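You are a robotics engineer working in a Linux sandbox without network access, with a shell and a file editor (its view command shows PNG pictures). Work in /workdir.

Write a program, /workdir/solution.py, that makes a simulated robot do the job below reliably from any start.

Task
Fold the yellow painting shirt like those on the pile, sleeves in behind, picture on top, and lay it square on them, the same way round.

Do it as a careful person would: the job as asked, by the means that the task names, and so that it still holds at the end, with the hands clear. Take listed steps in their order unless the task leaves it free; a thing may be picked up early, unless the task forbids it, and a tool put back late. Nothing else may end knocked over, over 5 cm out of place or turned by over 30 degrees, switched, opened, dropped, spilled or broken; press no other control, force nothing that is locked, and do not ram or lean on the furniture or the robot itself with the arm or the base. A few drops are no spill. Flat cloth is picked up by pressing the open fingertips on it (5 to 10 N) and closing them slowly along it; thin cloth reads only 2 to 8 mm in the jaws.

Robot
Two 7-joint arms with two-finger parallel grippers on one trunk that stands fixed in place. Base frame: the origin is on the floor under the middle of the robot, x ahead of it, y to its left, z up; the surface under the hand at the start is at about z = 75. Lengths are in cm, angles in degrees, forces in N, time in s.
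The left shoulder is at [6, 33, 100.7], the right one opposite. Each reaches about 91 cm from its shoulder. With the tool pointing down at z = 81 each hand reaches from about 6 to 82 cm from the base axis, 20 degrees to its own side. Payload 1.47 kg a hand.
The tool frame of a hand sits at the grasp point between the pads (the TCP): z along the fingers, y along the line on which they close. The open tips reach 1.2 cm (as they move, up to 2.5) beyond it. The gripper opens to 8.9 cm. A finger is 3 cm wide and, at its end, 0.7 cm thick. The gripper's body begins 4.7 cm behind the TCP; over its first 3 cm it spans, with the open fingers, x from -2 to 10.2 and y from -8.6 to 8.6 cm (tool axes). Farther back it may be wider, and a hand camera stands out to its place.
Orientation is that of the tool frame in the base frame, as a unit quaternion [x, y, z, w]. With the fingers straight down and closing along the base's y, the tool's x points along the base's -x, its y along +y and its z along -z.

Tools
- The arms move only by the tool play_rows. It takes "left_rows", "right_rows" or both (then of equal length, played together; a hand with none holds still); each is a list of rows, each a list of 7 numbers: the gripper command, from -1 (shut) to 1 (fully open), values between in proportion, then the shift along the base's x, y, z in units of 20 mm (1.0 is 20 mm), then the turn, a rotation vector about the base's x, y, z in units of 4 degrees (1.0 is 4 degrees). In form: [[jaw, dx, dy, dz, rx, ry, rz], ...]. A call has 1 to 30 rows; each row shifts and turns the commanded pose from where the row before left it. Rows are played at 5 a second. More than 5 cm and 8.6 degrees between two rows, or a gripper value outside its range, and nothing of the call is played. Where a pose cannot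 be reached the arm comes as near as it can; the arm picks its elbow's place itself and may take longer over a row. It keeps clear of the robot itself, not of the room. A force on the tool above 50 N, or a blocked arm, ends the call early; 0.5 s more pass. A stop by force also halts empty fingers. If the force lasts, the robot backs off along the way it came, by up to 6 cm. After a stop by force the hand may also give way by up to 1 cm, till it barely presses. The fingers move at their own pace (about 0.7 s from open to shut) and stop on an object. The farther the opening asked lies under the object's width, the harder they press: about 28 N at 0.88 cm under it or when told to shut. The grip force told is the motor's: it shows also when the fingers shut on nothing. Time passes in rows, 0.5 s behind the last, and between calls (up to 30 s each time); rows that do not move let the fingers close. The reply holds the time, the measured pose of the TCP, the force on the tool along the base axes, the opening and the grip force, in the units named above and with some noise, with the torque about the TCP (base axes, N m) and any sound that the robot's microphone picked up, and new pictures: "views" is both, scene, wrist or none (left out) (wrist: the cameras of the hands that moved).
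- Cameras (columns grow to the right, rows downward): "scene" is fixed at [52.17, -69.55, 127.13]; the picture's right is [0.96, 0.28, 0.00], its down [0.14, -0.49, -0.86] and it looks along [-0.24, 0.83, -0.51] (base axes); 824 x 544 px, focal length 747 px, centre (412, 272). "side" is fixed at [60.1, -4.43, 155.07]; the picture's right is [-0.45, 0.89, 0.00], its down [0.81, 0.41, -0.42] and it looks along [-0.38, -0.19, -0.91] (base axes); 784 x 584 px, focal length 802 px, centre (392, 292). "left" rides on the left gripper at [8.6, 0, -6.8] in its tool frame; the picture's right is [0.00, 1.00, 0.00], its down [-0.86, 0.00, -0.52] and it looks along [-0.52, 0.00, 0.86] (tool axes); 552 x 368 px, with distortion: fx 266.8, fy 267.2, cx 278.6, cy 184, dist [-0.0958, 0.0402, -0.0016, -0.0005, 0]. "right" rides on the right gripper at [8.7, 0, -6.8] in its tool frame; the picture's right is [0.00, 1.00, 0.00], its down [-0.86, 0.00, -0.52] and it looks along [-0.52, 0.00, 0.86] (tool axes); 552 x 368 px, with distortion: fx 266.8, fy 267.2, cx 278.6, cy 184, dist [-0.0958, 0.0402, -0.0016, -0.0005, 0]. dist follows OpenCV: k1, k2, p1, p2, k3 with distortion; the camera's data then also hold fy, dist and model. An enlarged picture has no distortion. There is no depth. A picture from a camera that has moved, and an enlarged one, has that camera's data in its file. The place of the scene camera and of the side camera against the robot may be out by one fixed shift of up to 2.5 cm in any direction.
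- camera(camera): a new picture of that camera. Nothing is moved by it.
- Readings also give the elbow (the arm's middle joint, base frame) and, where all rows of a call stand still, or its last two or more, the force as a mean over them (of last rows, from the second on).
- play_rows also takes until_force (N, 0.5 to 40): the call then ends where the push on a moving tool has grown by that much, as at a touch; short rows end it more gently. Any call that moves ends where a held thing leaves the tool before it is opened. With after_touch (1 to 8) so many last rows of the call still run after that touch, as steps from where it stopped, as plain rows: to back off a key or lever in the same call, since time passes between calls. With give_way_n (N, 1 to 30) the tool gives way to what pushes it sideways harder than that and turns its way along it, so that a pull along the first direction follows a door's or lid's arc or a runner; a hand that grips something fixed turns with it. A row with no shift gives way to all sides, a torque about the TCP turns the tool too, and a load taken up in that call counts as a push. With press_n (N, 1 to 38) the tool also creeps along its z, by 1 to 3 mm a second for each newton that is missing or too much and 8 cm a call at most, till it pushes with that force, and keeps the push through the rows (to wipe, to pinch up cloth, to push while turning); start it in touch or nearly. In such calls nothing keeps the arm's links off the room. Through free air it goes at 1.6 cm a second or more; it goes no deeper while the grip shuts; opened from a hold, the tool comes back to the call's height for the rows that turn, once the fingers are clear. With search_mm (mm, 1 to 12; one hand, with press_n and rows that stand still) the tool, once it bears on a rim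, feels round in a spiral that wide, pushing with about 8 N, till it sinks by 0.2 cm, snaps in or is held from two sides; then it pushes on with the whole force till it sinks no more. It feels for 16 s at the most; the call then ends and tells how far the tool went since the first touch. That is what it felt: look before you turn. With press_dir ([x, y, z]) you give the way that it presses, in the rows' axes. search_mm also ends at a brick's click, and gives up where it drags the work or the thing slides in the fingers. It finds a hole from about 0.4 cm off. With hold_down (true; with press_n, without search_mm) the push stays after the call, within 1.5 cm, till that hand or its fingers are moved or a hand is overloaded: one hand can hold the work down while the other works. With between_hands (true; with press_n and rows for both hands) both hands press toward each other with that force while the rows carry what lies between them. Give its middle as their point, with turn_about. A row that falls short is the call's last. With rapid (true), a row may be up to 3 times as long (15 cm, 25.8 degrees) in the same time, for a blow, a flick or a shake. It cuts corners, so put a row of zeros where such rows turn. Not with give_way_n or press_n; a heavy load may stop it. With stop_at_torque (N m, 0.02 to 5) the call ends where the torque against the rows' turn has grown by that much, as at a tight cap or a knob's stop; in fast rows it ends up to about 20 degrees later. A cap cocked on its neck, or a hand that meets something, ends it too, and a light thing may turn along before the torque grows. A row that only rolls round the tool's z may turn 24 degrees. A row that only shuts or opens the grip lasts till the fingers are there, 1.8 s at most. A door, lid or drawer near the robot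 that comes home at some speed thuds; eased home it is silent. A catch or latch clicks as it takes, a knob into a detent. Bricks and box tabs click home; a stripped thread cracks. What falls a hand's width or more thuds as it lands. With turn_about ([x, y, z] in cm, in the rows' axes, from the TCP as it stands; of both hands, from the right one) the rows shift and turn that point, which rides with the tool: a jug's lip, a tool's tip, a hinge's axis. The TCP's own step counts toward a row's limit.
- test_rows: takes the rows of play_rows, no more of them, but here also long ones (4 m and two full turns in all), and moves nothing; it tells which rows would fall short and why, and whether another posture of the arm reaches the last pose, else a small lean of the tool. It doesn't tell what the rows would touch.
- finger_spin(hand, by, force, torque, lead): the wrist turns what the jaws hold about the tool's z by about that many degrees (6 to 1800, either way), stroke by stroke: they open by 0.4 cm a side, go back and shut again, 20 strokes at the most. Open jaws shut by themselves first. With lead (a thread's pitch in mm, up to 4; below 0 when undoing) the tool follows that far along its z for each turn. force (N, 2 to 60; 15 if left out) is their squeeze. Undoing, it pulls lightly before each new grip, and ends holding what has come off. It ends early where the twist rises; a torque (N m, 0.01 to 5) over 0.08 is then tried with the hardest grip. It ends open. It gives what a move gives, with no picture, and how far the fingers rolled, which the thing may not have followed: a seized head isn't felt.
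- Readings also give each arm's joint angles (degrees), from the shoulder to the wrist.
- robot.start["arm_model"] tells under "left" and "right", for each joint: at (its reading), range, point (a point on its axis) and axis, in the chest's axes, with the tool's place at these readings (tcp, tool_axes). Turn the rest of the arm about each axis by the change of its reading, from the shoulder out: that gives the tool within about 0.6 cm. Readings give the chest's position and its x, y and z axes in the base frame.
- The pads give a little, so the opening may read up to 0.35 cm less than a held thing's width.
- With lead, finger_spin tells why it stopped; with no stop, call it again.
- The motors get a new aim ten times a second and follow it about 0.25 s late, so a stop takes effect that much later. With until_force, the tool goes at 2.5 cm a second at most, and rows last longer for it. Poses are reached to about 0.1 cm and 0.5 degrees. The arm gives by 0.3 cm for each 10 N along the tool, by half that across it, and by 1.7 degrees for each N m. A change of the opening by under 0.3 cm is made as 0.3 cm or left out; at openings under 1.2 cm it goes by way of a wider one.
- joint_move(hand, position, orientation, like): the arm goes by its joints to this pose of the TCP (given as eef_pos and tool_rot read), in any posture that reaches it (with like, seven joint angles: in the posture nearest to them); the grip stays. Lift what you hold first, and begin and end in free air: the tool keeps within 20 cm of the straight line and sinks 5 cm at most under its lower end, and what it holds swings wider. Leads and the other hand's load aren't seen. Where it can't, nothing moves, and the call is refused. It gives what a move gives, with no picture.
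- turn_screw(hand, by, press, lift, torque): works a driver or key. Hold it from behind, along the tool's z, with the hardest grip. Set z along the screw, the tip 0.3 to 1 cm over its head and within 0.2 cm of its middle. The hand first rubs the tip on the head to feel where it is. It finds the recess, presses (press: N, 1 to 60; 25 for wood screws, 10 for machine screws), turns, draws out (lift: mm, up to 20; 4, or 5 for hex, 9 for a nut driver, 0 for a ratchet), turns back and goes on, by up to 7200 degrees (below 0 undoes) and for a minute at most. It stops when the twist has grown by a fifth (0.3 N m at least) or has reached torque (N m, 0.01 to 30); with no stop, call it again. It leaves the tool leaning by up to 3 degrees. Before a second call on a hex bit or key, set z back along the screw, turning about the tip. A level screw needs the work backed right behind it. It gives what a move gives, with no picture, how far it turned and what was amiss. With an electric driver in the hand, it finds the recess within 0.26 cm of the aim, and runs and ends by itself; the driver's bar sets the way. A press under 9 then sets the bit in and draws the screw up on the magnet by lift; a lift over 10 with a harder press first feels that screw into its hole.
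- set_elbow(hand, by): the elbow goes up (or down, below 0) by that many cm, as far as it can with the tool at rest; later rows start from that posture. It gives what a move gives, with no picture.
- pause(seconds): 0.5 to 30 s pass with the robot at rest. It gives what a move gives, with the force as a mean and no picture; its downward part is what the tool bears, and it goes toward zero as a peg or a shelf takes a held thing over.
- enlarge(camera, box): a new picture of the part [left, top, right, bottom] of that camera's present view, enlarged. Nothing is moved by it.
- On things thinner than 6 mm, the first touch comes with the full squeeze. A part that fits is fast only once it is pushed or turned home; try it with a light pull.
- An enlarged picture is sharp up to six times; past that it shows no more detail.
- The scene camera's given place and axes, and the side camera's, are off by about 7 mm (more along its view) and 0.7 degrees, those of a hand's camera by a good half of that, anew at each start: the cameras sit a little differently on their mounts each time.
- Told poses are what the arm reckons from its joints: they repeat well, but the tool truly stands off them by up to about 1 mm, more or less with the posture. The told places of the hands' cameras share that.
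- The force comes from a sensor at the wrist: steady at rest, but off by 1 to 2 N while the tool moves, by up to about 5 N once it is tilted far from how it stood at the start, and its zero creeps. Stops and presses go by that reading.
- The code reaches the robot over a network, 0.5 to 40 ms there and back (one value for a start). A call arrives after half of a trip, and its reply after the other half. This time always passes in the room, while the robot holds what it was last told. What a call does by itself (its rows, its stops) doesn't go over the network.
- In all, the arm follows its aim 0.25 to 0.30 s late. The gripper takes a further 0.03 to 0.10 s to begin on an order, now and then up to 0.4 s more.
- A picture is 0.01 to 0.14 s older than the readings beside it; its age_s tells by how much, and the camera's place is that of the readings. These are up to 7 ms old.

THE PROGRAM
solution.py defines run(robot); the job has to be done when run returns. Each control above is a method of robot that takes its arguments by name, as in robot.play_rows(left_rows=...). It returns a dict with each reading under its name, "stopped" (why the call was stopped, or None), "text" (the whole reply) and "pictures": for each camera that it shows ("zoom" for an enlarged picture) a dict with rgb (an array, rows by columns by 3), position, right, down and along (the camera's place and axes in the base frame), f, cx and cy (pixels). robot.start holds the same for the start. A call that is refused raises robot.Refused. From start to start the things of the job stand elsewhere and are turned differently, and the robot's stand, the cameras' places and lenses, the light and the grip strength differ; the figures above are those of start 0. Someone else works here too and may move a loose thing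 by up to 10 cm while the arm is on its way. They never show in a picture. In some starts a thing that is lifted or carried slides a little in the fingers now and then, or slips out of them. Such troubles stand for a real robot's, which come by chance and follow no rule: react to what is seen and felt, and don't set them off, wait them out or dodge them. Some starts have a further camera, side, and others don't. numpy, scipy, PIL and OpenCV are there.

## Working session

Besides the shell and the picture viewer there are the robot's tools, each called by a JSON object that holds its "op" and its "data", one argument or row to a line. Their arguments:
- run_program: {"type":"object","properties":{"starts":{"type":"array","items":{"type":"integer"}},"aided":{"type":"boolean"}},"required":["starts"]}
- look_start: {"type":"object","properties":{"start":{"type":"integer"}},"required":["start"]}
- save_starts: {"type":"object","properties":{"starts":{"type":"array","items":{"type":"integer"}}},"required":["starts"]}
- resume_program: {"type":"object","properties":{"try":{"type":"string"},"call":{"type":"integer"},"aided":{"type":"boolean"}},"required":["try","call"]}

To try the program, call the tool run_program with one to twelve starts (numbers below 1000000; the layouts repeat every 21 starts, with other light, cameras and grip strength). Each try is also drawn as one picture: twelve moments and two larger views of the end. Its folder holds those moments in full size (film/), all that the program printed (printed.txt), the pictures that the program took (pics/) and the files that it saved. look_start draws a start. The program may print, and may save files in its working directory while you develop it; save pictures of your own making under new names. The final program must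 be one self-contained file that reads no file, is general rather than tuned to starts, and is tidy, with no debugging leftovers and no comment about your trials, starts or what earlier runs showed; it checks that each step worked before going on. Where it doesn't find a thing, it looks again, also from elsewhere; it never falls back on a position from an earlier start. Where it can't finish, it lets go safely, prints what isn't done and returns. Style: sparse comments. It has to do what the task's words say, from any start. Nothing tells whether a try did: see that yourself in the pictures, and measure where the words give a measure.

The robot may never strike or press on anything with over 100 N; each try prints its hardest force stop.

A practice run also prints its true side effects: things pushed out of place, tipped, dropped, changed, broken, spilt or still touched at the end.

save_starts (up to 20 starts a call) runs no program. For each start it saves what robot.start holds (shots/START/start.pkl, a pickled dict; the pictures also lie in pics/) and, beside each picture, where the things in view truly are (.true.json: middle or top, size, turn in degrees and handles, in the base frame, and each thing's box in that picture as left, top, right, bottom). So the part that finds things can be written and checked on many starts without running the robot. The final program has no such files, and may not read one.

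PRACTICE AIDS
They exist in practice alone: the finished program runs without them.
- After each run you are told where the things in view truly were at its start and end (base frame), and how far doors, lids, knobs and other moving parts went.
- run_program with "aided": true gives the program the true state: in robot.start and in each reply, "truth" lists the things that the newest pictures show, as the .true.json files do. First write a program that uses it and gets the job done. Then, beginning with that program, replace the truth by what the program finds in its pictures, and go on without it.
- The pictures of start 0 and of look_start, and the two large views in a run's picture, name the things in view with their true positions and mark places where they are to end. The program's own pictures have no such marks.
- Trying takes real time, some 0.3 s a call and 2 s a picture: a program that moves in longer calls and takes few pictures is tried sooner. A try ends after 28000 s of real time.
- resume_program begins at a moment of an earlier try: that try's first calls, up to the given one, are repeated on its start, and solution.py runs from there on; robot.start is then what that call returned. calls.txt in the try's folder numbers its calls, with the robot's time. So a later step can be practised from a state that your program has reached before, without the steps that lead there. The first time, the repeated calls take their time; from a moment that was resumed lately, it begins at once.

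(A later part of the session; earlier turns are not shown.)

```bash
cd /workdir; sed -n 1,420p dev/job.py
```

```text
# ---------------------------------------------------------------- the job

def pair(centre, facing, width, z):
    """Poses of two hands that hold a line of cloth between them."""
    lean = 18 * abs(np.sin(np.radians(facing)))
    return {h: dict(p=np.r_[centre + SIDE[h] * width / 2 * heading(facing + 90), z], az=facing, lean=(0, -SIDE[h] * lean))
            for h in HANDS}


def pusher(hand, pile, way, back=0.0):
    """Pose with both open fingertips against the lowest shirt's side, the hand leaning clear of what lies above."""
    ahead = heading(pile.turn + way)
    p = np.r_[pile.origin - ahead * (pile.size[1] / 2 + 1.0 + back), TABLE - 0.3]
    out = outward(hand, p)
    lean = min(range(31), key=lambda size: 10 * abs(strain(hand, p, size * ahead)) + abs(size - 18))
    return dict(p=p, az=out + wrap(bearing(-ahead) - out), lean=lean * ahead, w=FULL_OPEN)


def laying_strain(place):
    """How far beyond easy reach the hands get in laying a folded shirt on a place."""
    radii = np.array([[radius(h, place.world([u, 7 * SIDE[h]])) for u in (11, -8)] for h in HANDS])
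    return np.maximum(radii - 77, 0).max(1).sum() + np.maximum(30 - radii, 0).sum()


class Job:
    def __init__(self, robot):
        self.arms = Arms(robot)
        self.pile = self.home = self.pile_top = self.where = self.ends = self.expected = None

    # ------------------------------------------------------------ seeing

    def survey(self):
        """Finds the table's top and the pile."""
        for x, height in ((56, 68), (46, 74), (66, 74)):
            self.arms.fly({h: viewing_pose(h, np.array([x, 28.0 * SIDE[h]]), height) for h in HANDS})
            views = [View(self.arms.picture(h), (55, 0), TABLE, 90) for h in HANDS]
            tops = [c for view in views for c in view.outlines(view.table, neck=1.5)[:1]]
            if not tops:
                continue
            self.table = hull(np.vstack(tops))
            (self.near, _), (self.wall, self.left) = self.table.min(0), self.table.max(0)
            self.collar = max(self.near + 3, 27)
            found = [(view.whole(c), len(view.print_on(c)) * CELL ** 2, centroid(c))
                     for view in views for c in view.outlines(view.cloth, neck=3) if depth_in(self.table, centroid(c)) > 0]
            for _, _, spot in sorted((f for f in found if f[1] > 10), key=lambda f: f[:2], reverse=True):
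                if self.find_pile(spot):
                    others = [f[2] for f in found if dist(f[2], spot) > 15]
                    self.where = others[0] if others else np.array([self.near + 25, self.middle()])
                    return
        raise Trouble("the pile was not found")

    def view_of(self, where, height, level, box, hand=None):
        hand = hand or min(HANDS, key=lambda h: radius(h, where))
        poses = {hand: viewing_pose(hand, where, height)}
        if not self.arms.holds(OTHER[hand]):
            poses[OTHER[hand]] = parked(OTHER[hand])
        self.arms.fly(poses)
        return View(self.arms.picture(hand, box), where, level)

    def find_pile(self, spot, extra=0.0):
        """Looks at the pile from close by; tells whether it was seen whole and alone."""
        for height in (46, 60):
            view = self.view_of(spot, height, (self.pile_top or TABLE + 4) - 1.2 + extra, (86, 0, 466, 253))
            for outline in view.outlines(view.cloth) + view.outlines(view.cloth, neck=3):
                _, sides, angle = cv2.minAreaRect(np.float32(outline))
                picture = view.print_on(outline)
                if not (16 < min(sides) < 25 and max(sides) < 29 and signed_area(outline) > 0.8 * np.prod(sides)
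                        and len(picture) * CELL ** 2 > 10 and dist(centroid(outline), spot) < 14 and view.whole(outline)):
                    continue
                turn = angle + 90 * round((bearing(centroid(outline) - picture.mean(0)) - angle) / 90)
                self.pile = view.block(outline, wrap(turn), TABLE + 0.5)
                if self.pile_top is None:
                    self.pile_top = self.feel_height(self.pile)
                    self.pile = view.block(view.eye[:2] + (outline - view.eye[:2]) / view.scale(self.pile_top - 1.2), wrap(turn), TABLE + 0.5)
                return True
        return False

    def feel_height(self, place):
        hand = min(HANDS, key=lambda h: radius(h, place.origin))
        self.arms.fly({hand: dict(p=np.r_[place.origin, TABLE + 9], az=outward(hand, place.origin), lean=(0, 0), w=1.5)})
        touched = not self.arms.move({hand: dict(z=TABLE + 1)}, speed=5, until_force=3)
        height = self.arms.tip(hand)[2] + 0.03 * self.arms.reply[hand + "_force"][2]
        self.arms.move({hand: dict(by=[0, 0, 8])})
        if not touched:
            raise Trouble("the pile was not felt where it was seen")
        return height

    def look(self, height=64, level=0.5, hand=None):
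        """A view of the shirt and its outline."""
        box = (76, 0, 476, 267)
        for attempt in range(4):
            view = self.view_of(self.where, height, TABLE + level, box, hand)
            free = view.fill(self.table) & ~view.hidden_by(self.pile.corners(2), self.pile_top)
            free = free | (cv2.dilate(view.fill(self.table), disc(8)) > view.fill(self.table))
            outlines = view.outlines(view.cloth & free)
            if outlines and (hand or attempt > 1 or view.whole(outlines[0])):
                self.where = centroid(outlines[0])
                return view, outlines[0]
            self.where = centroid(outlines[0]) if outlines else np.array([self.near + 25, self.middle() + 25 * (attempt - 1)])
            height, box = 70, box if outlines else None
        raise Trouble("the shirt was not found")

    # ------------------------------------------------------------ room on the table

    def free_span(self):
        return self.pile.corners()[:, 1].max() + 3, self.left - 3

    def middle(self):
        return float(np.clip(np.mean(self.free_span()), -14, 14))

    def clear_line(self, pile):
        """The least y on which the spread shirt keeps clear of the pile."""
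        corners = pile.corners()
        rim = np.vstack([np.linspace(a, b, 5) for a, b in zip(corners, np.roll(corners, 1, 0))])
        return float(np.max(rim[:, 1] + np.where(rim[:, 0] < self.collar + 24, 27, 20)))

    def make_room(self):
        far = self.collar + LENGTH - 8
        limit = min(self.left - 26, np.clip(np.sqrt(max(81 ** 2 - far ** 2, 0)) - 20, 4, 17))
        if self.clear_line(self.pile) > limit:
            self.push(self.best_push(self.pushes(lambda pile: 3 * max(self.clear_line(pile) - limit + 3, 0)))[1])

    # ------------------------------------------------------------ moving the pile

    def pushes(self, cost_of):
        """Pushes along arcs (way, length, turn), and None for no push, cheapest first."""
        options = [(cost_of(self.pile), None)]
        for push in itertools.product((90, -90), range(2, 45), range(-60, 61, 4)):
            if abs(push[2]) < 2.8 * push[1]:
                options.append((cost_of(self.pile.pushed(*push)) + 1.5 + 0.04 * push[1] + 0.02 * abs(push[2]), push))
        return sorted(options, key=lambda option: option[0])

    def pile_hand(self):
        return min(HANDS, key=lambda h: radius(h, self.home.origin))

    def best_push(self, options, obstacle=None):
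        hand = self.pile_hand()
        for cost, push in options:
            if push is None:
                return cost, None
            way, length, turn = push
            path = [self.pile.pushed(way, length * s, turn * s) for s in (1, 0.7, 0.4)]
            if obstacle is not None and any(overlap(pile.corners(), obstacle.corners(2.5)) for pile in path):
                continue
            poses = [pusher(hand, self.pile, way), pusher(hand, path[0], way), pusher(hand, path[0], -way)]
            if (min(depth_in(self.table, corner) for corner in path[0].corners()) > -1.5
                    and all(abs(strain(hand, p["p"], p["lean"])) < 2 and abs(p["az"] - outward(hand, p["p"])) < 155 for p in poses)):
                return cost, push

    def push(self, push, extra=0.0):
        if push is None:
            return
        arms, hand = self.arms, self.pile_hand()
        way, length, turn = push
        start = pusher(hand, self.pile, way, back=3)
        arms.fly({hand: dict(start, p=start["p"] + [0, 0, 16])})
        arms.move({hand: dict(by=[0, 0, -10])})
        if not arms.move({hand: dict(z=start["p"][2])}, speed=5, until_force=6):
            arms.move({hand: dict(by=[0, 0, 14])})
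            self.find_pile(self.pile.origin, extra)
            return
        path = [self.pile.pushed(way, length * s, turn * s) for s in np.linspace(0, 1, int(length / 1.8) + 2)]
        ways = [{hand: pusher(hand, path[0], way), "speed": 6}] + [{hand: pusher(hand, pile, way), "rows": 1} for pile in path[1:]]
        arms.move(*ways, {hand: {}, "rows": 1}, {hand: pusher(hand, path[-1], way, back=3)}, {hand: dict(by=[0, 0, 14])})
        self.pile = path[-1]
        self.find_pile(self.pile.origin, extra)

    def off_home(self, pile):
        return dist(pile.origin, self.home.origin) + 0.12 * abs(wrap(pile.turn - self.home.turn))

    def return_pile(self, extra):
        for _ in range(3):
            if self.off_home(self.pile) > 2.5:
                self.push(self.best_push(self.pushes(lambda pile: 2 * self.off_home(pile)))[1], extra)

    # ------------------------------------------------------------ handling cloth

    def plan(self, grips, slack, hands=None, twist=0):
        """The cheapest way to give grips to hands: cost, poses and {hand: grip}."""
        plans = []
        for order in [hands] if hands else itertools.permutations(HANDS, len(grips)):
            given = dict(zip(order, grips))
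            facing = bearing(given["left"][0] - given["right"][0]) - 90 if len(given) == 2 else None
            if facing is None or abs(wrap(facing)) < 125:
                plans.append((*plan_pinch(given, slack, self.wall, None if facing is None else wrap(facing) + twist), given))
        return min(plans, key=lambda plan: plan[0], default=(np.inf, None, None))

    def pinch(self, plan, opening=BITE + 1.8, force=7):
        """One finger holds the cloth on the grip's spot while the other sweeps its edge into the jaws."""
        _, poses, grips = plan
        if poses is None:
            raise Trouble("the cloth is out of reach")
        arms = self.arms
        sweep = {}
        for h, (_, inward) in grips.items():
            line = heading(poses[h]["az"] + 90)
            sweep[h] = np.r_[line * (line @ inward) * opening / 2, 0]
        idle = {h: parked(h) for h in HANDS if h not in poses and not arms.holds(h)}
        arms.fly({**idle, **{h: dict(pose, p=pose["p"] - sweep[h] + [0, 0, 7], w=opening) for h, pose in poses.items()}})
        landed = arms.move({h: dict(z=pose["p"][2] + 0.6) for h, pose in poses.items()}, speed=12)
        if landed:
            arms.move({**each(poses), "rows": 2}, {**{h: dict(w=0, by=sweep[h]) for h in poses}, "rows": round(opening)},
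                      {**each(poses), "rows": 1}, press_n=force)
        if not landed or not all(map(arms.holds, poses)):
            raise Trouble("the fingers did not catch the cloth")
        return list(poses)

    def haul(self, *ways, **options):
        """Moves hands that hold cloth, and checks that they still do."""
        played = self.arms.move(*ways, **options)
        if not played or not all(self.arms.holds(h) for h in HANDS if h in ways[0]):
            raise Trouble("the cloth slipped from the fingers")

    def release(self, ways, brush=BITE):
        """Opens, and strokes the edge that stood between the fingers down along {hand: way}."""
        self.arms.move({**{h: dict(w=2.6, by=np.r_[0.3 * way, 0]) for h, way in ways.items()}, "rows": 2},
                       {**{h: dict(by=np.r_[brush * way, 0.6]) for h, way in ways.items()}, "speed": 8},
                       each(ways, by=[0, 0, 9]))

    def swing(self, goal):
        """Waypoints that bring two hands to their poses with the line between them turning evenly."""
        arms = self.arms
        ends = []
        for tips in ([arms.tip(h) for h in HANDS], [goal[h]["p"] for h in HANDS]):
            line = (tips[0] - tips[1])[:2]
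            ends.append(np.r_[np.mean(tips, 0)[:2], wrap(bearing(line) - 90), np.linalg.norm(line)])
        ways = []
        for s in np.linspace(0, 1, 2 + int(abs(ends[1][2] - ends[0][2]) / 22))[1:]:
            state = ends[0] + s * (ends[1] - ends[0])
            way = pair(state[:2], *state[2:], 0)
            for h in HANDS:
                now = arms.pose[h]
                way[h]["p"][2] = now[2] + (goal[h]["p"][2] - now[2]) * s ** 0.5
                way[h].update(az=now[3] + s * (goal[h]["az"] - now[3]), lean=now[4:6] + s * (goal[h]["lean"] - now[4:6]))
            ways.append(way)
        return ways

    def lay(self, end, facing, length, width, drop, way=1, crosswise=False):
        """Lifts the shirt by both hands and draws it out flat along the table to end, forward or (way -1) backward."""
        arms = self.arms
        ahead = way * heading(facing)
        now = wrap(bearing(arms.tip("left") - arms.tip("right")) - 90)
        twist = {h: 90 * np.sign(-facing or arms.pose[h][3] - now) * crosswise for h in HANDS}

        def at(back, height):
            poses = pair(end - back * ahead, facing, width, TABLE + height)
            return {h: dict(pose, az=facing + twist[h]) for h, pose in poses.items()}

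        self.haul(each(HANDS, by=[0, 0, 5]), *self.swing(at(length + (4 if way > 0 else 0), drop + 5)))
        self.haul(at(length - 1, drop - 2), at(8, 5), {**at(0, 1.5), "speed": 12})
        self.ends, self.expected = [arms.tip(h)[:2] for h in HANDS], bearing(ahead)
        self.release({h: ahead if crosswise else SIDE[h] * heading(facing + 90) for h in HANDS})
        self.where = end - length / 2 * ahead

    def lay_ahead(self, slack=0.0):
        low, high = self.free_span()
        width = dist(self.arms.tip("left")[:2], self.arms.tip("right")[:2]) + slack
        width = min(width, 2 * min(self.middle() - low, high - self.middle()) - 6)
        self.lay(np.array([max(self.near + 3, 31) + 35, self.middle()]), 0, 35, max(width, 22), 38)

    def trail(self, hand, keep):
        """Hangs the shirt from one hand and draws it to that hand's side, so that its farthest point trails."""
        side, x, y = SIDE[hand], max(self.near + 17, 44), self.middle()
        az = np.clip(self.arms.pose[hand][3], -75, 75)
        self.haul({hand: dict(by=[0, 0, 12])},
                  {hand: dict(p=[x, y - 15 * side, TABLE + 56], az=az, lean=(0, 0))})
        end = [x, y + 32 * side, TABLE + 22] if keep else [x, y + 19 * side, TABLE + 2.5]
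        self.haul({hand: dict(p=[x, y + 10 * side, TABLE + 26])}, {hand: dict(p=end)})
        if not keep:
            self.release({hand: np.array([0, side])})
        self.where = np.array([x, y])

    def let_go(self):
        """Puts down whatever is held, in the middle of the free space."""
        arms = self.arms
        holders = [h for h in HANDS if arms.holds(h)][:1]
        empty = [h for h in HANDS if h not in holders]
        arms.move({**each(empty, w=5), "rows": 2}, {h: dict(z=max(arms.tip(h)[2] + 3, TABLE + 15)) for h in empty})
        for h in holders:
            if arms.tip(h)[2] < TABLE + 3:
                arms.move({h: dict(w=4), "rows": 2}, {h: dict(by=[0, 0, 12])})
                continue
            try:
                arms.fly({OTHER[h]: parked(OTHER[h])})
                self.trail(h, keep=False)
            except Trouble:
                arms.move({h: dict(w=5), "rows": 2}, {h: dict(z=max(arms.tip(h)[2], TABLE + 15))})

    # ------------------------------------------------------------ spreading

    def pinch_farthest(self, outline, score, hands=None):
        """Pinches the outline's point of highest score that lies on the free table and in reach."""
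        points = outline[::4]
        for tip in points[np.argsort(-score(points))]:
            grip = tip_grip(outline, tip)
            if depth_in(self.table, tip) > 2 and depth_in(self.pile.corners(), tip) < -3.5:
                plan = self.plan([grip], 60, hands)
                if plan[1]:
                    return self.pinch(plan, opening=BITE + 2)[0]
        raise Trouble("the shirt is out of reach")

    def hang_out(self, outline, score, rounds):
        """Takes the lowest point of the hanging shirt, over some rounds, and lays it out by the last two."""
        hand = self.pinch_farthest(outline, score)
        for left_over in reversed(range(rounds)):
            self.trail(hand, keep=not left_over)
            start, hand = self.arms.tip(hand)[:2], OTHER[hand]
            _, outline = self.look(hand=hand)
            self.pinch_farthest(outline, lambda points: SIDE[hand] * (points[:, 1] - start[1]), [hand])
        self.lay_ahead(slack=5)

    def lay_by_sleeves(self, outline, cuff, end):
        """Lays the shirt out by a cuff and by the tip at which it was let go."""
        near = outline[np.linalg.norm(outline - end, axis=1) < max(-depth_in(outline, end), 0) + 10]
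        tip = near[np.argmax(near @ unit(end - centroid(outline)))]
        self.pinch(self.plan([tip_grip(outline, cuff), tip_grip(outline, tip)], 75), opening=BITE + 2)
        self.lay_ahead()

    def open_up(self, view, outline, ends):
        """Works toward a hold on both sleeves, from which the hem hangs open."""
        cuffs = find_cuffs(view, outline)
        trailing = [cuff for cuff in cuffs if ends and min(dist(cuff, end) for end in ends) > 12]
        if trailing:
            self.lay_by_sleeves(outline, trailing[0], max(ends, key=lambda end: dist(end, trailing[0])))
        elif ends:
            self.hang_out(outline, lambda points: np.linalg.norm(points[:, None] - ends, axis=2).sum(1), 1)
        elif cuffs:
            self.hang_out(outline, lambda points: -np.linalg.norm(points - cuffs[0], axis=1), 1)
        else:
            self.hang_out(outline, lambda points: np.linalg.norm(points - centroid(outline), axis=1), 2)

    def line(self):
        """The y along which the shirt is folded."""
        return min(max(0, self.clear_line(self.pile)), self.left - 26)

    def plan_hem(self, hem, outline, left, twist=0):
        """Plan that gives the left hand that side's corner; to be turned over, the hem is held across its own edge."""
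        sides = {s: side_grip(hem, outline, s) for s in (1, -1)}
        corners = {s: end_grip(hem, outline, hem.local(sides[s][0])[1] + 0.5 * s, -1) for s in (1, -1)}
        plans = [(self.plan([corners[left], corners[-left]], 45, HANDS, twist), True),
                 (self.plan([sides[left], sides[-left]], 45, HANDS), False)]
        return min(plans, key=lambda option: option[0][0] + 40 * (left > 0 and not option[1]))

    def lay_by_hem(self, hem, outline, face_up):
        """Lays the shirt face down with its collar near or, if the hands must change corners first, sideways."""
        plan, crosswise = self.plan_hem(hem, outline, 1 if face_up else -1)
        place = np.array([self.collar + LENGTH - 2, self.line()]), 0, LENGTH - 1.5
        if not plan[1]:
            low, high = self.free_span()
            side = 1 if low + high > 0 else -1
            plan, crosswise = self.plan_hem(hem, outline, -1 if face_up else 1, 90 * side)
            place = np.array([max(self.near + 21, 48), np.clip((high if side > 0 else low) - 37 * side, -10, 10)]), -90 * side, 34
        self.pinch(plan)
        width = np.clip(dist(*(grip[0] for grip in plan[2].values())) + 1, 22, HEM - 2 * BITE + crosswise)
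        self.lay(*place, width, LENGTH - 1.5, crosswise=crosswise)
        self.ends, self.expected = None, self.expected + 180

    def lay_by_shoulders(self, hem, outline):
        """Lays the shirt, face down with its collar near, the same way again, so that its hem hangs out."""
        self.pinch(self.plan([end_grip(hem, outline, -12 * SIDE[h], 1) for h in HANDS], 30, HANDS))
        self.lay(np.array([self.collar + 5, self.line()]), 0, LENGTH - 5.5, 24, LENGTH - 5.5, way=-1, crosswise=True)
        self.ends = None

    def spread(self):
        """Gets the shirt flat and face down with its collar near; gives its hem's frame and its outline."""
        relays, by_hem = 0, False
        for _ in range(30):
            view, outline = self.look()
            hem, ends = find_hem(view, outline, self.expected), self.ends
            face_up = len(view.print_on(outline)) * CELL ** 2 > 8
            in_place = hem and not face_up and abs(wrap(hem.turn - 180)) < 20
            if in_place and lies_flat(hem, outline) and not by_hem:
                return hem, outline
            self.ends = self.expected = None
            relays = relays + 1 if hem else 0
            try:
                if not hem or relays > 7:
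                    relays, by_hem = 0, False
                    self.open_up(view, outline, ends)
                elif in_place and by_hem:
                    by_hem = False
                    self.lay_by_shoulders(hem, outline)
                else:
                    by_hem = True
                    self.lay_by_hem(hem, outline, face_up)
            except Trouble:
                self.let_go()
        raise Trouble("the shirt could not be spread flat")

    # ------------------------------------------------------------ folding

    def arc(self, targets, height, rise):
        """Turns the held cloth over like a page, to {hand: spot}."""
        moves = {}
        for h, spot in targets.items():
            start, end = self.arms.tip(h), np.r_[spot, TABLE + height] + heel(self.arms.pose[h][4:6])
            moves[h] = start, end - start, dist(start[:2], end[:2])
        ways = []
        for s in np.linspace(0, 1, 5 + int(max(span for _, _, span in moves.values()) / 3))[1:]:
            along = 0.3 * (1 - np.cos(np.pi * s)) + 0.4 * s
            up = rise * abs(np.sin(np.pi * s)) ** 0.8
            ways.append({"rows": 1, **{h: dict(p=start + shift * [along, along, s] + [0, 0, up * span])
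                                       for h, (start, shift, span) in moves.items()}})
        self.haul(*ways)

    def fold_in(self, shirt, spot, side, line, height, pull=0.0):
        """Folds one place of a side edge over the line that lies so far from the shirt's middle."""
        hand, = self.pinch(self.plan([(shirt.world(spot), -side * shirt.v)], 20), opening=BITE + 2)
        self.arc({hand: shirt.world([spot[0] + pull, 2 * side * line - spot[1]])}, height, 0.36)
        self.release({hand: -side * shirt.v})

    def fold_sides(self, shirt, outline):
        half = self.size[1] / 2
        for s in (1, -1):
            middle = side_at(shirt.local(outline), 7, s, 3) - HEM / 2
            self.fold_in(shirt, shirt.local(side_grip(shirt, outline, s, 3.0)[0]), s, middle + half - 0.1, 1.6)
            outline = self.look(58)[1]
        for s, height in ((1, 1.7), (-1, 2.4)):
```

```bash
cd /workdir; sed -n 420,900p dev/job.py
```

```text
        for s, height in ((1, 1.7), (-1, 2.4)):
            points = shirt.local(outline)
            hem = shirt.world([end_at(points, 0, -1, 5), (side_at(points, 3, 1) - side_at(points, 3, -1)) / 2])
            shirt = Frame(hem, bearing(find_neck(shirt, outline) - hem))
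            points = shirt.local(outline)
            score = s * points[:, 1] - 0.3 * abs(points[:, 0] - 33)
            tip = points[score > score.max() - 0.6].mean(0)
            self.fold_in(shirt, tip - [0, s * (BITE - 0.3)], s, half - 0.7, height, pull=2.0)
            outline = self.look(58, 1.0)[1]
        points = shirt.local(outline)
        widths = np.array([side_at(points, u, 1, 1) + side_at(points, u, -1, 1) for u in range(3, 39, 5)])
        if np.any(abs(widths - 2 * half) > 3.5):
            raise Trouble("the sides did not fold in straight")
        return shirt, outline

    def fold_hem_over(self, shirt, outline):
        points = shirt.local(outline)
        low, high = ([s * side_at(points, u, s) for s in (1, -1)] for u in (3, 35))
        plan = self.plan([end_grip(shirt, outline, v, -1) for v in (low[0] - 1.8, low[1] + 1.8)], 30)
        hands = self.pinch(plan)
        crease = points[:, 0].max() - self.size[0] + 1.2
        held = {h: shirt.local(plan[2][h][0]) for h in hands}
        self.arc({h: shirt.world([2 * crease - u - 0.5, v + np.mean(high) - np.mean(low)]) for h, (u, v) in held.items()}, 2.6, 0.38)
        self.release({h: shirt.u for h in hands})
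        self.where = shirt.world([crease + self.size[0] / 2, 0])
        return shirt.turn

    def find_folded(self, turn):
        view, outline = self.look(46, 1.5)
        turn += wrap(cv2.minAreaRect(np.float32(outline))[2] - turn, 90)
        folded = view.block(outline, turn, TABLE + 0.5)
        if np.any(abs(folded.size - self.size) > 4):
            raise Trouble("the fold did not come out neat")
        return folded

    # ------------------------------------------------------------ stacking

    def transfer(self, folded, place, level):
        """Carries the folded shirt by the corners of its fold and draws it out flat on a place."""
        bite, reach = BITE + 1, folded.size / 2 - [0, 2.3]
        grips = [(folded.world([bite - reach[0], SIDE[h] * np.sign(folded.u[0]) * reach[1]]), folded.u) for h in HANDS]
        self.pinch(self.plan(grips, 20, HANDS), opening=bite + 1.6, force=9)
        held = {h: self.arms.pose[h].copy() for h in HANDS}
        spin = wrap(place.turn) - wrap(folded.turn, 180)
        turned = Frame((0, 0), spin)

        def over(u, height):
            return {h: dict(p=np.r_[place.world([u, SIDE[h] * reach[1]]), level + height], az=held[h][3] + spin,
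                            lean=turned.world(held[h][4:6])) for h in HANDS}

        hang = folded.size[0] - bite
        high = self.pile_top + hang + 3
        self.haul(each(HANDS, by=np.r_[-3 * folded.u, 5]), {h: dict(xy=held[h][:2] - 5 * folded.u, z=high) for h in HANDS}, speed=13)
        self.haul(*self.swing(over(reach[0] + 1.5, high - level)), speed=15)
        self.haul(over(reach[0] - 0.5, hang), over(bite - reach[0] + 4, 5), over(bite - reach[0], 1.7), speed=10)
        self.release({h: -place.u for h in HANDS}, bite + 1.5)
        self.where = place.origin

    def pat(self, place, level):
        """Pats the folded shirt flat over its sleeves and along its fold."""
        hand = min(HANDS, key=lambda h: radius(h, place.origin))
        out = outward(hand, place.origin)
        spots = [(place.world([u, v]), depth) for u, depth in ((2, 1.5), (-8.5, 1.0)) for v in (-2, 2)]
        self.arms.fly({hand: dict(p=np.r_[spots[0][0], level + 7], az=out + wrap(place.turn - out, 180), lean=(0, 0), w=7)})
        for spot, depth in spots:
            self.arms.move({hand: dict(p=np.r_[spot, level + 5.5])}, {hand: dict(z=level + depth), "speed": 8},
                           {hand: {}, "rows": 2}, {hand: dict(z=level + 5.5), "speed": 12})

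    def fetch_pile(self, folded):
        """Brings the pile within reach of both hands, first putting the folded shirt aside if it is in the way."""
        self.find_pile(self.pile.origin)
        options = self.pushes(lambda pile: 0.6 * laying_strain(pile))
        choices = [(*self.best_push(options, folded), None)]
        for y in np.arange(self.left - 13, self.left - 45, -6):
            aside = Frame([max(self.near + 15, 44), y], 0, folded.size)
            if not overlap(aside.corners(3), self.pile.corners()):
                cost, push = self.best_push(options, aside)
                choices.append((cost + 3 + laying_strain(aside), push, aside))
        _, push, aside = min(choices, key=lambda choice: choice[0])
        if aside:
            self.transfer(folded, aside, TABLE)
        self.push(push)
        return self.find_folded(aside.turn if aside else folded.turn) if push or aside else folded

    def fold_and_stack(self):
        self.make_room()
        shirt, outline = self.spread()
        turn = self.fold_hem_over(*self.fold_sides(shirt, outline))
        folded = self.fetch_pile(self.find_folded(turn))
        self.transfer(folded, self.pile, self.pile_top)
        if not self.find_pile(self.pile.origin, 2.0):
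            raise Trouble("the shirt does not lie square on the pile")

    def run(self):
        self.survey()
        self.home, self.size = self.pile, self.pile.size - 0.3
        for attempt in range(1, 5):
            try:
                self.fold_and_stack()
                break
            except Trouble as trouble:
                self.let_go()
                if attempt == 1:
                    print("Not done:", trouble)
                    break
        self.return_pile(2.0)
        self.arms.fly({h: parked(h) for h in HANDS})
```

```bash
cd /workdir; cat dev/dbg.py dev/hooks.py dev/build.sh dev/main.py dev/g4.py dev/g1.py; cat dev/sum.sh dev/ex.sh dev/tl.sh dev/seq.py dev/fin.py; ls dev; ls runs | tail -30
```

```text
# ---- development hooks
import builtins, os, pickle, time, sys
np.set_printoptions(precision=1, suppress=True, linewidth=200)
_lf = None
CAP = 380
def log(*a):
    global _lf
    if not os.path.exists('printed.txt'): return builtins.print(*a)
    _lf = _lf or open('log.txt', 'w'); builtins.print(*a, file=_lf, flush=True)
def START():
    return int(os.getcwd().split('start')[-1].split('_')[0])
class Spy:
    def __init__(s, r):
        s.r = r; s.start = r.start; s.Refused = r.Refused; s.k = 0; s.truth = r.start.get('truth'); s.t0 = time.time(); s.clock = r.start['clock']; s.last = r.start
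    def __getattr__(s, name):
        f = getattr(s.r, name)
        def g(**kw):
            if s.clock > s.start['clock'] + CAP: raise RuntimeError('time cap')
            d = f(**kw); s.k += 1
            fr = sys._getframe(1); names = []
            while fr and len(names) < 4:
                if fr.f_code.co_name not in ('move', 'picture', '<dictcomp>', '<listcomp>', '<module>'): names.append(fr.f_code.co_name)
                fr = fr.f_back
            if name in ('camera', 'enlarge'):
                p = d['pictures']['zoom' if name == 'enlarge' else kw['camera']]
                if d.get('truth'): s.truth = d['truth']
                pickle.dump({'pic': {k: v for k, v in p.items() if k != 'rgb'}, 'truth': d.get('truth'), 'by': names}, open(f'p{s.k:03d}.pkl', 'wb'))
                cv2.imwrite(f'p{s.k:03d}.jpg', p['rgb'][..., ::-1], [1, 97, cv2.IMWRITE_JPEG_SAMPLING_FACTOR, cv2.IMWRITE_JPEG_SAMPLING_FACTOR_444])
                p['k'] = s.k
            elif 'clock' in d:
                hs = [h for h in HANDS if h + '_rows' in kw] or HANDS
                n = len(kw.get(hs[0] + '_rows', []))
                txt = ''
                for h in hs:
                    e = ''
                    if h + '_rows' in kw and hasattr(s, 'last'):
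                        e = f" e={np.linalg.norm(np.array(s.last[h+'_eef_pos']) + 2*np.sum(kw[h+'_rows'],0)[1:4] - d[h+'_eef_pos']):.1f}"
                    txt += f" |{h[0]} {np.array(d[h+'_eef_pos'])}{e} F{np.array(d[h+'_force'])} w={d[h+'_gripper_width']} J{np.round(d[h+'_joint angles']).astype(int).tolist()}".replace(', ', ',')
                log(f"#{s.k} {names[0]} t={d['clock']:.1f}(+{d['clock']-s.clock:.1f},{n}r) R={time.time()-s.t0:.0f}{txt}", ('STOP ' + d['stopped'][:90]) if d['stopped'] else '')
                s.clock = d['clock']; s.last = d
            return d
        return g
    def shirt(s):
        t = [x for x in (s.truth or []) if x['name'].startswith('yellow')]
        return t[0] if t else None
def draw(view, name, polys=(), pts=(), centre=None, half=32):
    im = np.ascontiguousarray(view.rgb[..., ::-1]).copy()
    cols = [(255, 0, 255), (255, 80, 0), (0, 0, 255), (255, 255, 255), (0, 0, 0)]
    for i, p in enumerate(polys): cv2.polylines(im, [np.round(view.cells(np.asarray(p)[:, :2]) * 16).astype(np.int32)], True, cols[i % 5], 1, cv2.LINE_AA, 4)
    for i, p in enumerate(pts): cv2.circle(im, tuple(np.round(view.cells(np.asarray(p)[:2])).astype(int).tolist()), 3, cols[i % 5], -1)
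    c = view.cells(centre) if centre is not None else np.array(im.shape[:2]) / 2
    n = int(2 * half / CELL)
    im = cv2.getRectSubPix(im, (n, n), (float(c[0]), float(c[1])))[::-1, ::-1]
    if name: cv2.imwrite(name + '.jpg', im, [1, 92])
    return np.ascontiguousarray(im)
def loadpic(f):
    d = pickle.load(open(f + '.pkl', 'rb')); d['pic']['rgb'] = cv2.imread(f + '.jpg')[..., ::-1].copy(); return d
def guarded(f):
    def run(robot):
        import traceback
        try: f(Spy(robot))
        except Exception as e:
            log(traceback.format_exc()); builtins.print('EXC', repr(e)[:100])
    return run

def _rgb(view):
    uv = project(view.pic, np.dstack([view.xy, np.full(view.xy.shape[:2], view.height)])).astype(np.float32)
    view.rgb = cv2.remap(view.pic['rgb'], uv[..., 0], uv[..., 1], cv2.INTER_CUBIC)
    return view
def _fmt(x):
    if isinstance(x, Frame): return f"F({x.origin},{x.turn:.0f},{x.size})"
    if isinstance(x, np.ndarray) and x.size > 8: return '..'
    if isinstance(x, (list, tuple)): return '(' + ','.join(_fmt(y) for y in x) + ')'
    if isinstance(x, dict): return '{' + ','.join(f'{k}:{_fmt(y)}' for k, y in x.items()) + '}'
    if isinstance(x, (float, np.floating)): return f'{x:.1f}'
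    if callable(x) or isinstance(x, View): return '..'
    return str(x)
_S = dict(n=0, last='start', job=None)
def _trace(name, mark=True):
    f = getattr(Job, name)
    def g(self, *a, **k):
        _S['job'] = self
        log('>>', name, 'call', self.arms.robot.k, _fmt(a)[:260])
        if mark: _S['last'] = name
        try: r = f(self, *a, **k)
        except Trouble as t:
            if not getattr(t, 'told', 0): log('!! TROUBLE', name, t); t.told = 1
            raise
        if name in ('find_pile', 'feel_height', 'find_folded'): log('<<', name, _fmt(r), _fmt(self.pile), [(t['centre'], t['yaw'] + 90) for t in (self.arms.robot.truth or []) if t['name'].startswith('folded')])
        if name == 'survey': log('<< table', _fmt((self.near, self.wall, self.left)))
        return r
    setattr(Job, name, g)
for _n in 'make_room push hang_out lay_by_sleeves lay_by_shoulders lay_by_hem let_go fold_sides fold_in fold_hem_over transfer pat'.split(): _trace(_n)
for _n in 'survey find_pile feel_height find_folded pinch lay fetch_pile return_pile spread'.split(): _trace(_n, False)
_view_of = Job.view_of
def view_of(self, where, height, level, box, hand=None):
    v = _view_of(self, where, height, level, box, hand); _S['n'] += 1
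    t = self.arms.robot.shirt(); by = sys._getframe(1).f_code.co_name
    _S['name'] = f"v{_S['n']:02d}_{'P' if by == 'find_pile' else ''}{_S['last']}"; _S['pts'] = t['own_corners'] + [t['neck']] if t else []
    _S['where'] = np.array(where); _S['half'] = 20 if height < 50 else 33
    draw(_rgb(v), _S['name'], [], _S['pts'], where, _S['half'])
    pickle.dump((where, level), open(f"w{self.arms.robot.k:03d}.pkl", 'wb'))
    log('LOOK', _S['name'], 'call', self.arms.robot.k, t and ' '.join(f'{k}={t[k]}'.replace(' ', '') for k in t if k not in ('name', 'box', 'centre')))
    return v
Job.view_of = view_of
_find_hem = find_hem
def find_hem(view, outline, expected):
    hem = _find_hem(view, outline, expected); cuffs = find_cuffs(view, outline)[:1]
    draw(view, _S['name'], ([hem.world([(17, HEM / 2), (0, HEM / 2), (0, -HEM / 2), (17, -HEM / 2)])] if hem else []) + [c + 2 * heading(np.arange(0, 360, 30)).T for c in cuffs], _S['pts'], _S['where'], 33)
    log('HEM', _fmt(hem), 'H' if hem else 'c' if cuffs else '-', 'area', round(signed_area(outline)), 'pink', round(len(view.print_on(outline)) * CELL ** 2), 'flat', bool(hem and lies_flat(hem, outline)))
    if hem:
        p = hem.local(outline)
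        log('   ', _fmt([[side_at(p, u, s, 0.5) for u in range(4, 21, 4)] + [side_at(p, 32, s, 7)] + [end_at(p, s * v, 1) for v in (5, 11)] for s in (1, -1)]))
    return hem
_fco = Job.fold_hem_over
def fco(self, shirt, outline):
    p = shirt.local(outline)
    log('STRIP', ' '.join(f"{k}:{-side_at(p, k, -1, .6):.1f}/{side_at(p, k, 1, .6):.1f}" for k in range(2, 41, 4)), 'u', p[:, 0].min().round(1), p[:, 0].max().round(1))
    return _fco(self, shirt, outline)
Job.fold_hem_over = fco

def restore(robot, run):
    import re
    job = Job(robot); txt = open(f'/workdir/runs/{run}_start{START()}/log.txt').read()
    job.near, job.wall, job.left = map(float, re.search(r'<< table \((.*)\)', txt)[1].split(','))
    job.table = np.array([(job.near, job.left - 96), (job.wall, job.left - 96), (job.wall, job.left), (job.near, job.left)])
    job.collar = float(np.clip(job.near + 2, 27, 36))
    fr = lambda m: Frame(np.array(m[0].split(), float), float(m[1]), np.array(m[2].split(), float))
    ps = re.findall(r'<< find_pile True F\(\[(.*?)\],(.*?),\[(.*?)\]', txt.split('>> spread')[0])
    job.home, job.pile, job.pile_top = fr(ps[0]), fr(ps[-1]), 79.2
    job.size = job.home.size - 0.3
    job.where = np.array([job.collar + 22, job.line()])
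    return job
cd /workdir; cat dev/core.py dev/job.py dev/dbg.py dev/hooks.py dev/${1:-main}.py > solution.py

@guarded
def run(robot):
    Job(robot).run()

def side(j, name):
    h = 'left' if j.where[1] < 5 else 'right'
    at = np.r_[j.where + [-3, 28 * SIDE[h]], TABLE + 16]
    d = np.r_[j.where, TABLE + 1] - at; az = bearing(d); pitch = np.degrees(np.arctan2(np.hypot(*d[:2]), -d[2]))
    lean = heading(az) * min(pitch + CAMERA_TILT - 12, 72)
    j.arms.fly({h: dict(p=at - orientation(az, *lean).apply(CAMERA_AT) + [0, 0, 3], az=az, lean=lean, w=FULL_OPEN), OTHER[h]: parked(OTHER[h])})
    cv2.imwrite(f"v{_S['n']:02d}_z{name}.jpg", j.arms.picture(h, (126, 0, 426, 300))['rgb'][..., ::-1])
    j.arms.move({h: dict(by=[0, 0, 12])})

@guarded
def run(robot):
    j = restore(robot, '022')
    outline = j.look(58, 1.0)[1]
    (c, _, a) = cv2.minAreaRect(np.float32(outline))
    f = Frame(c, 180 + wrap(a, 90)); p = f.local(outline)
    f = Frame(f.world([p[:, 0].min(), 0]), f.turn)
    turn = j.fold_hem_over(f, outline)
    folded = j.find_folded(turn)
    j.transfer(folded, Frame([52, j.line()], 10), TABLE)
    f = j.find_folded(10); side(j, 's1'); j.pat(f, TABLE)
    j.find_folded(10)
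    side(j, 's2')

@guarded
def run(robot):
    j = restore(robot, '022')
    outline = j.look(58, 1.0)[1]
    (c, _, a) = cv2.minAreaRect(np.float32(outline))
    f = Frame(c, 180 + wrap(a, 90)); p = f.local(outline)
    f = Frame(f.world([p[:, 0].min(), 0]), f.turn)
    turn = j.fold_hem_over(f, outline)
    folded = j.find_folded(turn)
    j.transfer(folded, Frame([52, j.line()], 10), TABLE)
    j.find_folded(10)
for d in $(ls -d runs/$1_start* | sort -t t -k3 -n); do echo "== ${d##*start}: $(grep -E '^>> (hang_out|lay_by|let_go|fold_sides|fold_collar|fold_hem|transfer|push)|^!!|^HEM|^#' $d/log.txt | awk '/^#/{t=$3; sub(/t=/,"",t); sub(/\..*/,"",t); next} /^HEM/{for(i=1;i<=NF;i++) if($i=="area") printf "[%s%s%s] ",$(i-1),($(i+3)>8?"u":""),($(i+5)=="True"?"*":""); next} /^!!/{printf "!%s:%s ", $3,$NF; next} {n=$2; sub(/lay_by_/,"",n); if(n=="fold_sides") n=n "@" t; printf "%s ", n} END{printf "T=%s",t}')"; done
# ex.sh cols width runs... : all saved views of these runs, and short logs
c=$1; w=$2; shift; shift
python3 - $c $w "$@" <<'P'
import sys,glob,os; sys.path.insert(0,'/workdir/dev')
from sheet import *
ims=[];L=[]
for r in sys.argv[3:]:
  for d in sorted(glob.glob(f'/workdir/runs/{r}*')):
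    for f in sorted(glob.glob(d+'/v*.jpg')): ims.append(cv2.imread(f)); L.append(d.split('start')[-1]+' '+os.path.basename(f)[:-4])
cv2.imwrite('/workdir/pics/a.png',sheet(ims,int(sys.argv[1]),int(sys.argv[2]),L))
P
# tl.sh step runs... : short log from a step on
p=$1; shift
for r in "$@"; do for d in runs/${r}*; do echo == $d; awk "/>> $p/{p=1} p" $d/log.txt | grep -E "^#.* (pinch|haul|release)|find_folded F|^!!|LOOK" | sed -E 's/ J\[[^]]*\]//g; s/ R=[0-9]+//; s/ F\[[^]]*\]//g; s/corners=.* top_z/top_z/; s/own_corners.*//; s/\) F\(.*//' | cut -c1-130 ; done; done
import sys,glob,os; sys.path.insert(0,'/workdir/dev')
from sheet import *
# seq.py run cols width starts... : HEM looks only
run,cols,w=sys.argv[1],int(sys.argv[2]),int(sys.argv[3]); ims=[];L=[]
for s in sys.argv[4:]:
    s,_,rng=s.partition(':'); d=f'/workdir/runs/{run}_start{s}'; name=None; k=0; lo,hi=(map(int,rng.split('-')) if rng else (0,99))
    for l in open(d+'/log.txt'):
        if l.startswith('LOOK'): name=l.split()[1]
        if l.startswith('HEM'):
            t=l.split()
            if max(lo,1)<=k<=hi: ims.append(cv2.imread(f'{d}/{name}.jpg')); L.append(f"{s} {name[:14]} {t[t.index('area')-1]} {t[-1][0]}")
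            k+=1
    while len(ims)%cols and not rng: ims.append(np.zeros((330,330,3),np.uint8)); L.append('')
cv2.imwrite('/workdir/pics/a.png',sheet(ims,cols,w,L))
import sys,glob,os; sys.path.insert(0,'/workdir/dev')
from sheet import *
run,cols,w=sys.argv[1],int(sys.argv[2]),int(sys.argv[3]); ims=[];L=[]
for s in sys.argv[4:]:
    d=glob.glob(f'/workdir/runs/{run}_start{s}')+glob.glob(f'/workdir/runs/{run}_start{s}_*'); d=d[0]
    fs=sorted(glob.glob(d+'/v*.jpg')); k=[i for i,f in enumerate(fs) if 'fold' in f or 'transfer' in f]
    if not k: continue
    fs=fs[k[0]:]; nm=lambda f:os.path.basename(f)[4:-4]
    for f in fs: ims.append(cv2.imread(f)); L.append(s+' '+os.path.basename(f)[:-4])
cv2.imwrite('/workdir/pics/a.png',sheet(ims,cols,w,L))
build.sh
col.py
core.py
core_old.py
core_v1.py
core_v2.py
data.py
dbg.py
e1.py
e2.py
e3.py
ex.sh
f1.py
f2.py
f3.py
f4.py
f5.py
f6.py
fin.py
fj.py
g1.py
g2.py
g3.py
g4.py
grid.py
hooks.py
job.py
job_v1.py
job_v2.py
kin.py
lib.py
main.py
mock.py
mock2.py
oldlib.py
seq.py
sheet.py
show.py
snaps.py
sum.sh
t1.py
t2.py
t3.py
t4.py
t5.py
tab.py
tables.json
tl.sh
022_start19
022_start2
022_start5
022_start7
022_start9
023_start11
024_start7
025_start9
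026_start2
027_start11
028_start7
029_start9
030_start2
031_start11
032_start7
033_start2
034_start7
035_start7
036_start11
037_start7
038_start2
039_start18
040_start11
041_start7
042_start2
043_start18
044_start11
045_start18
046_start7
047_start18
```

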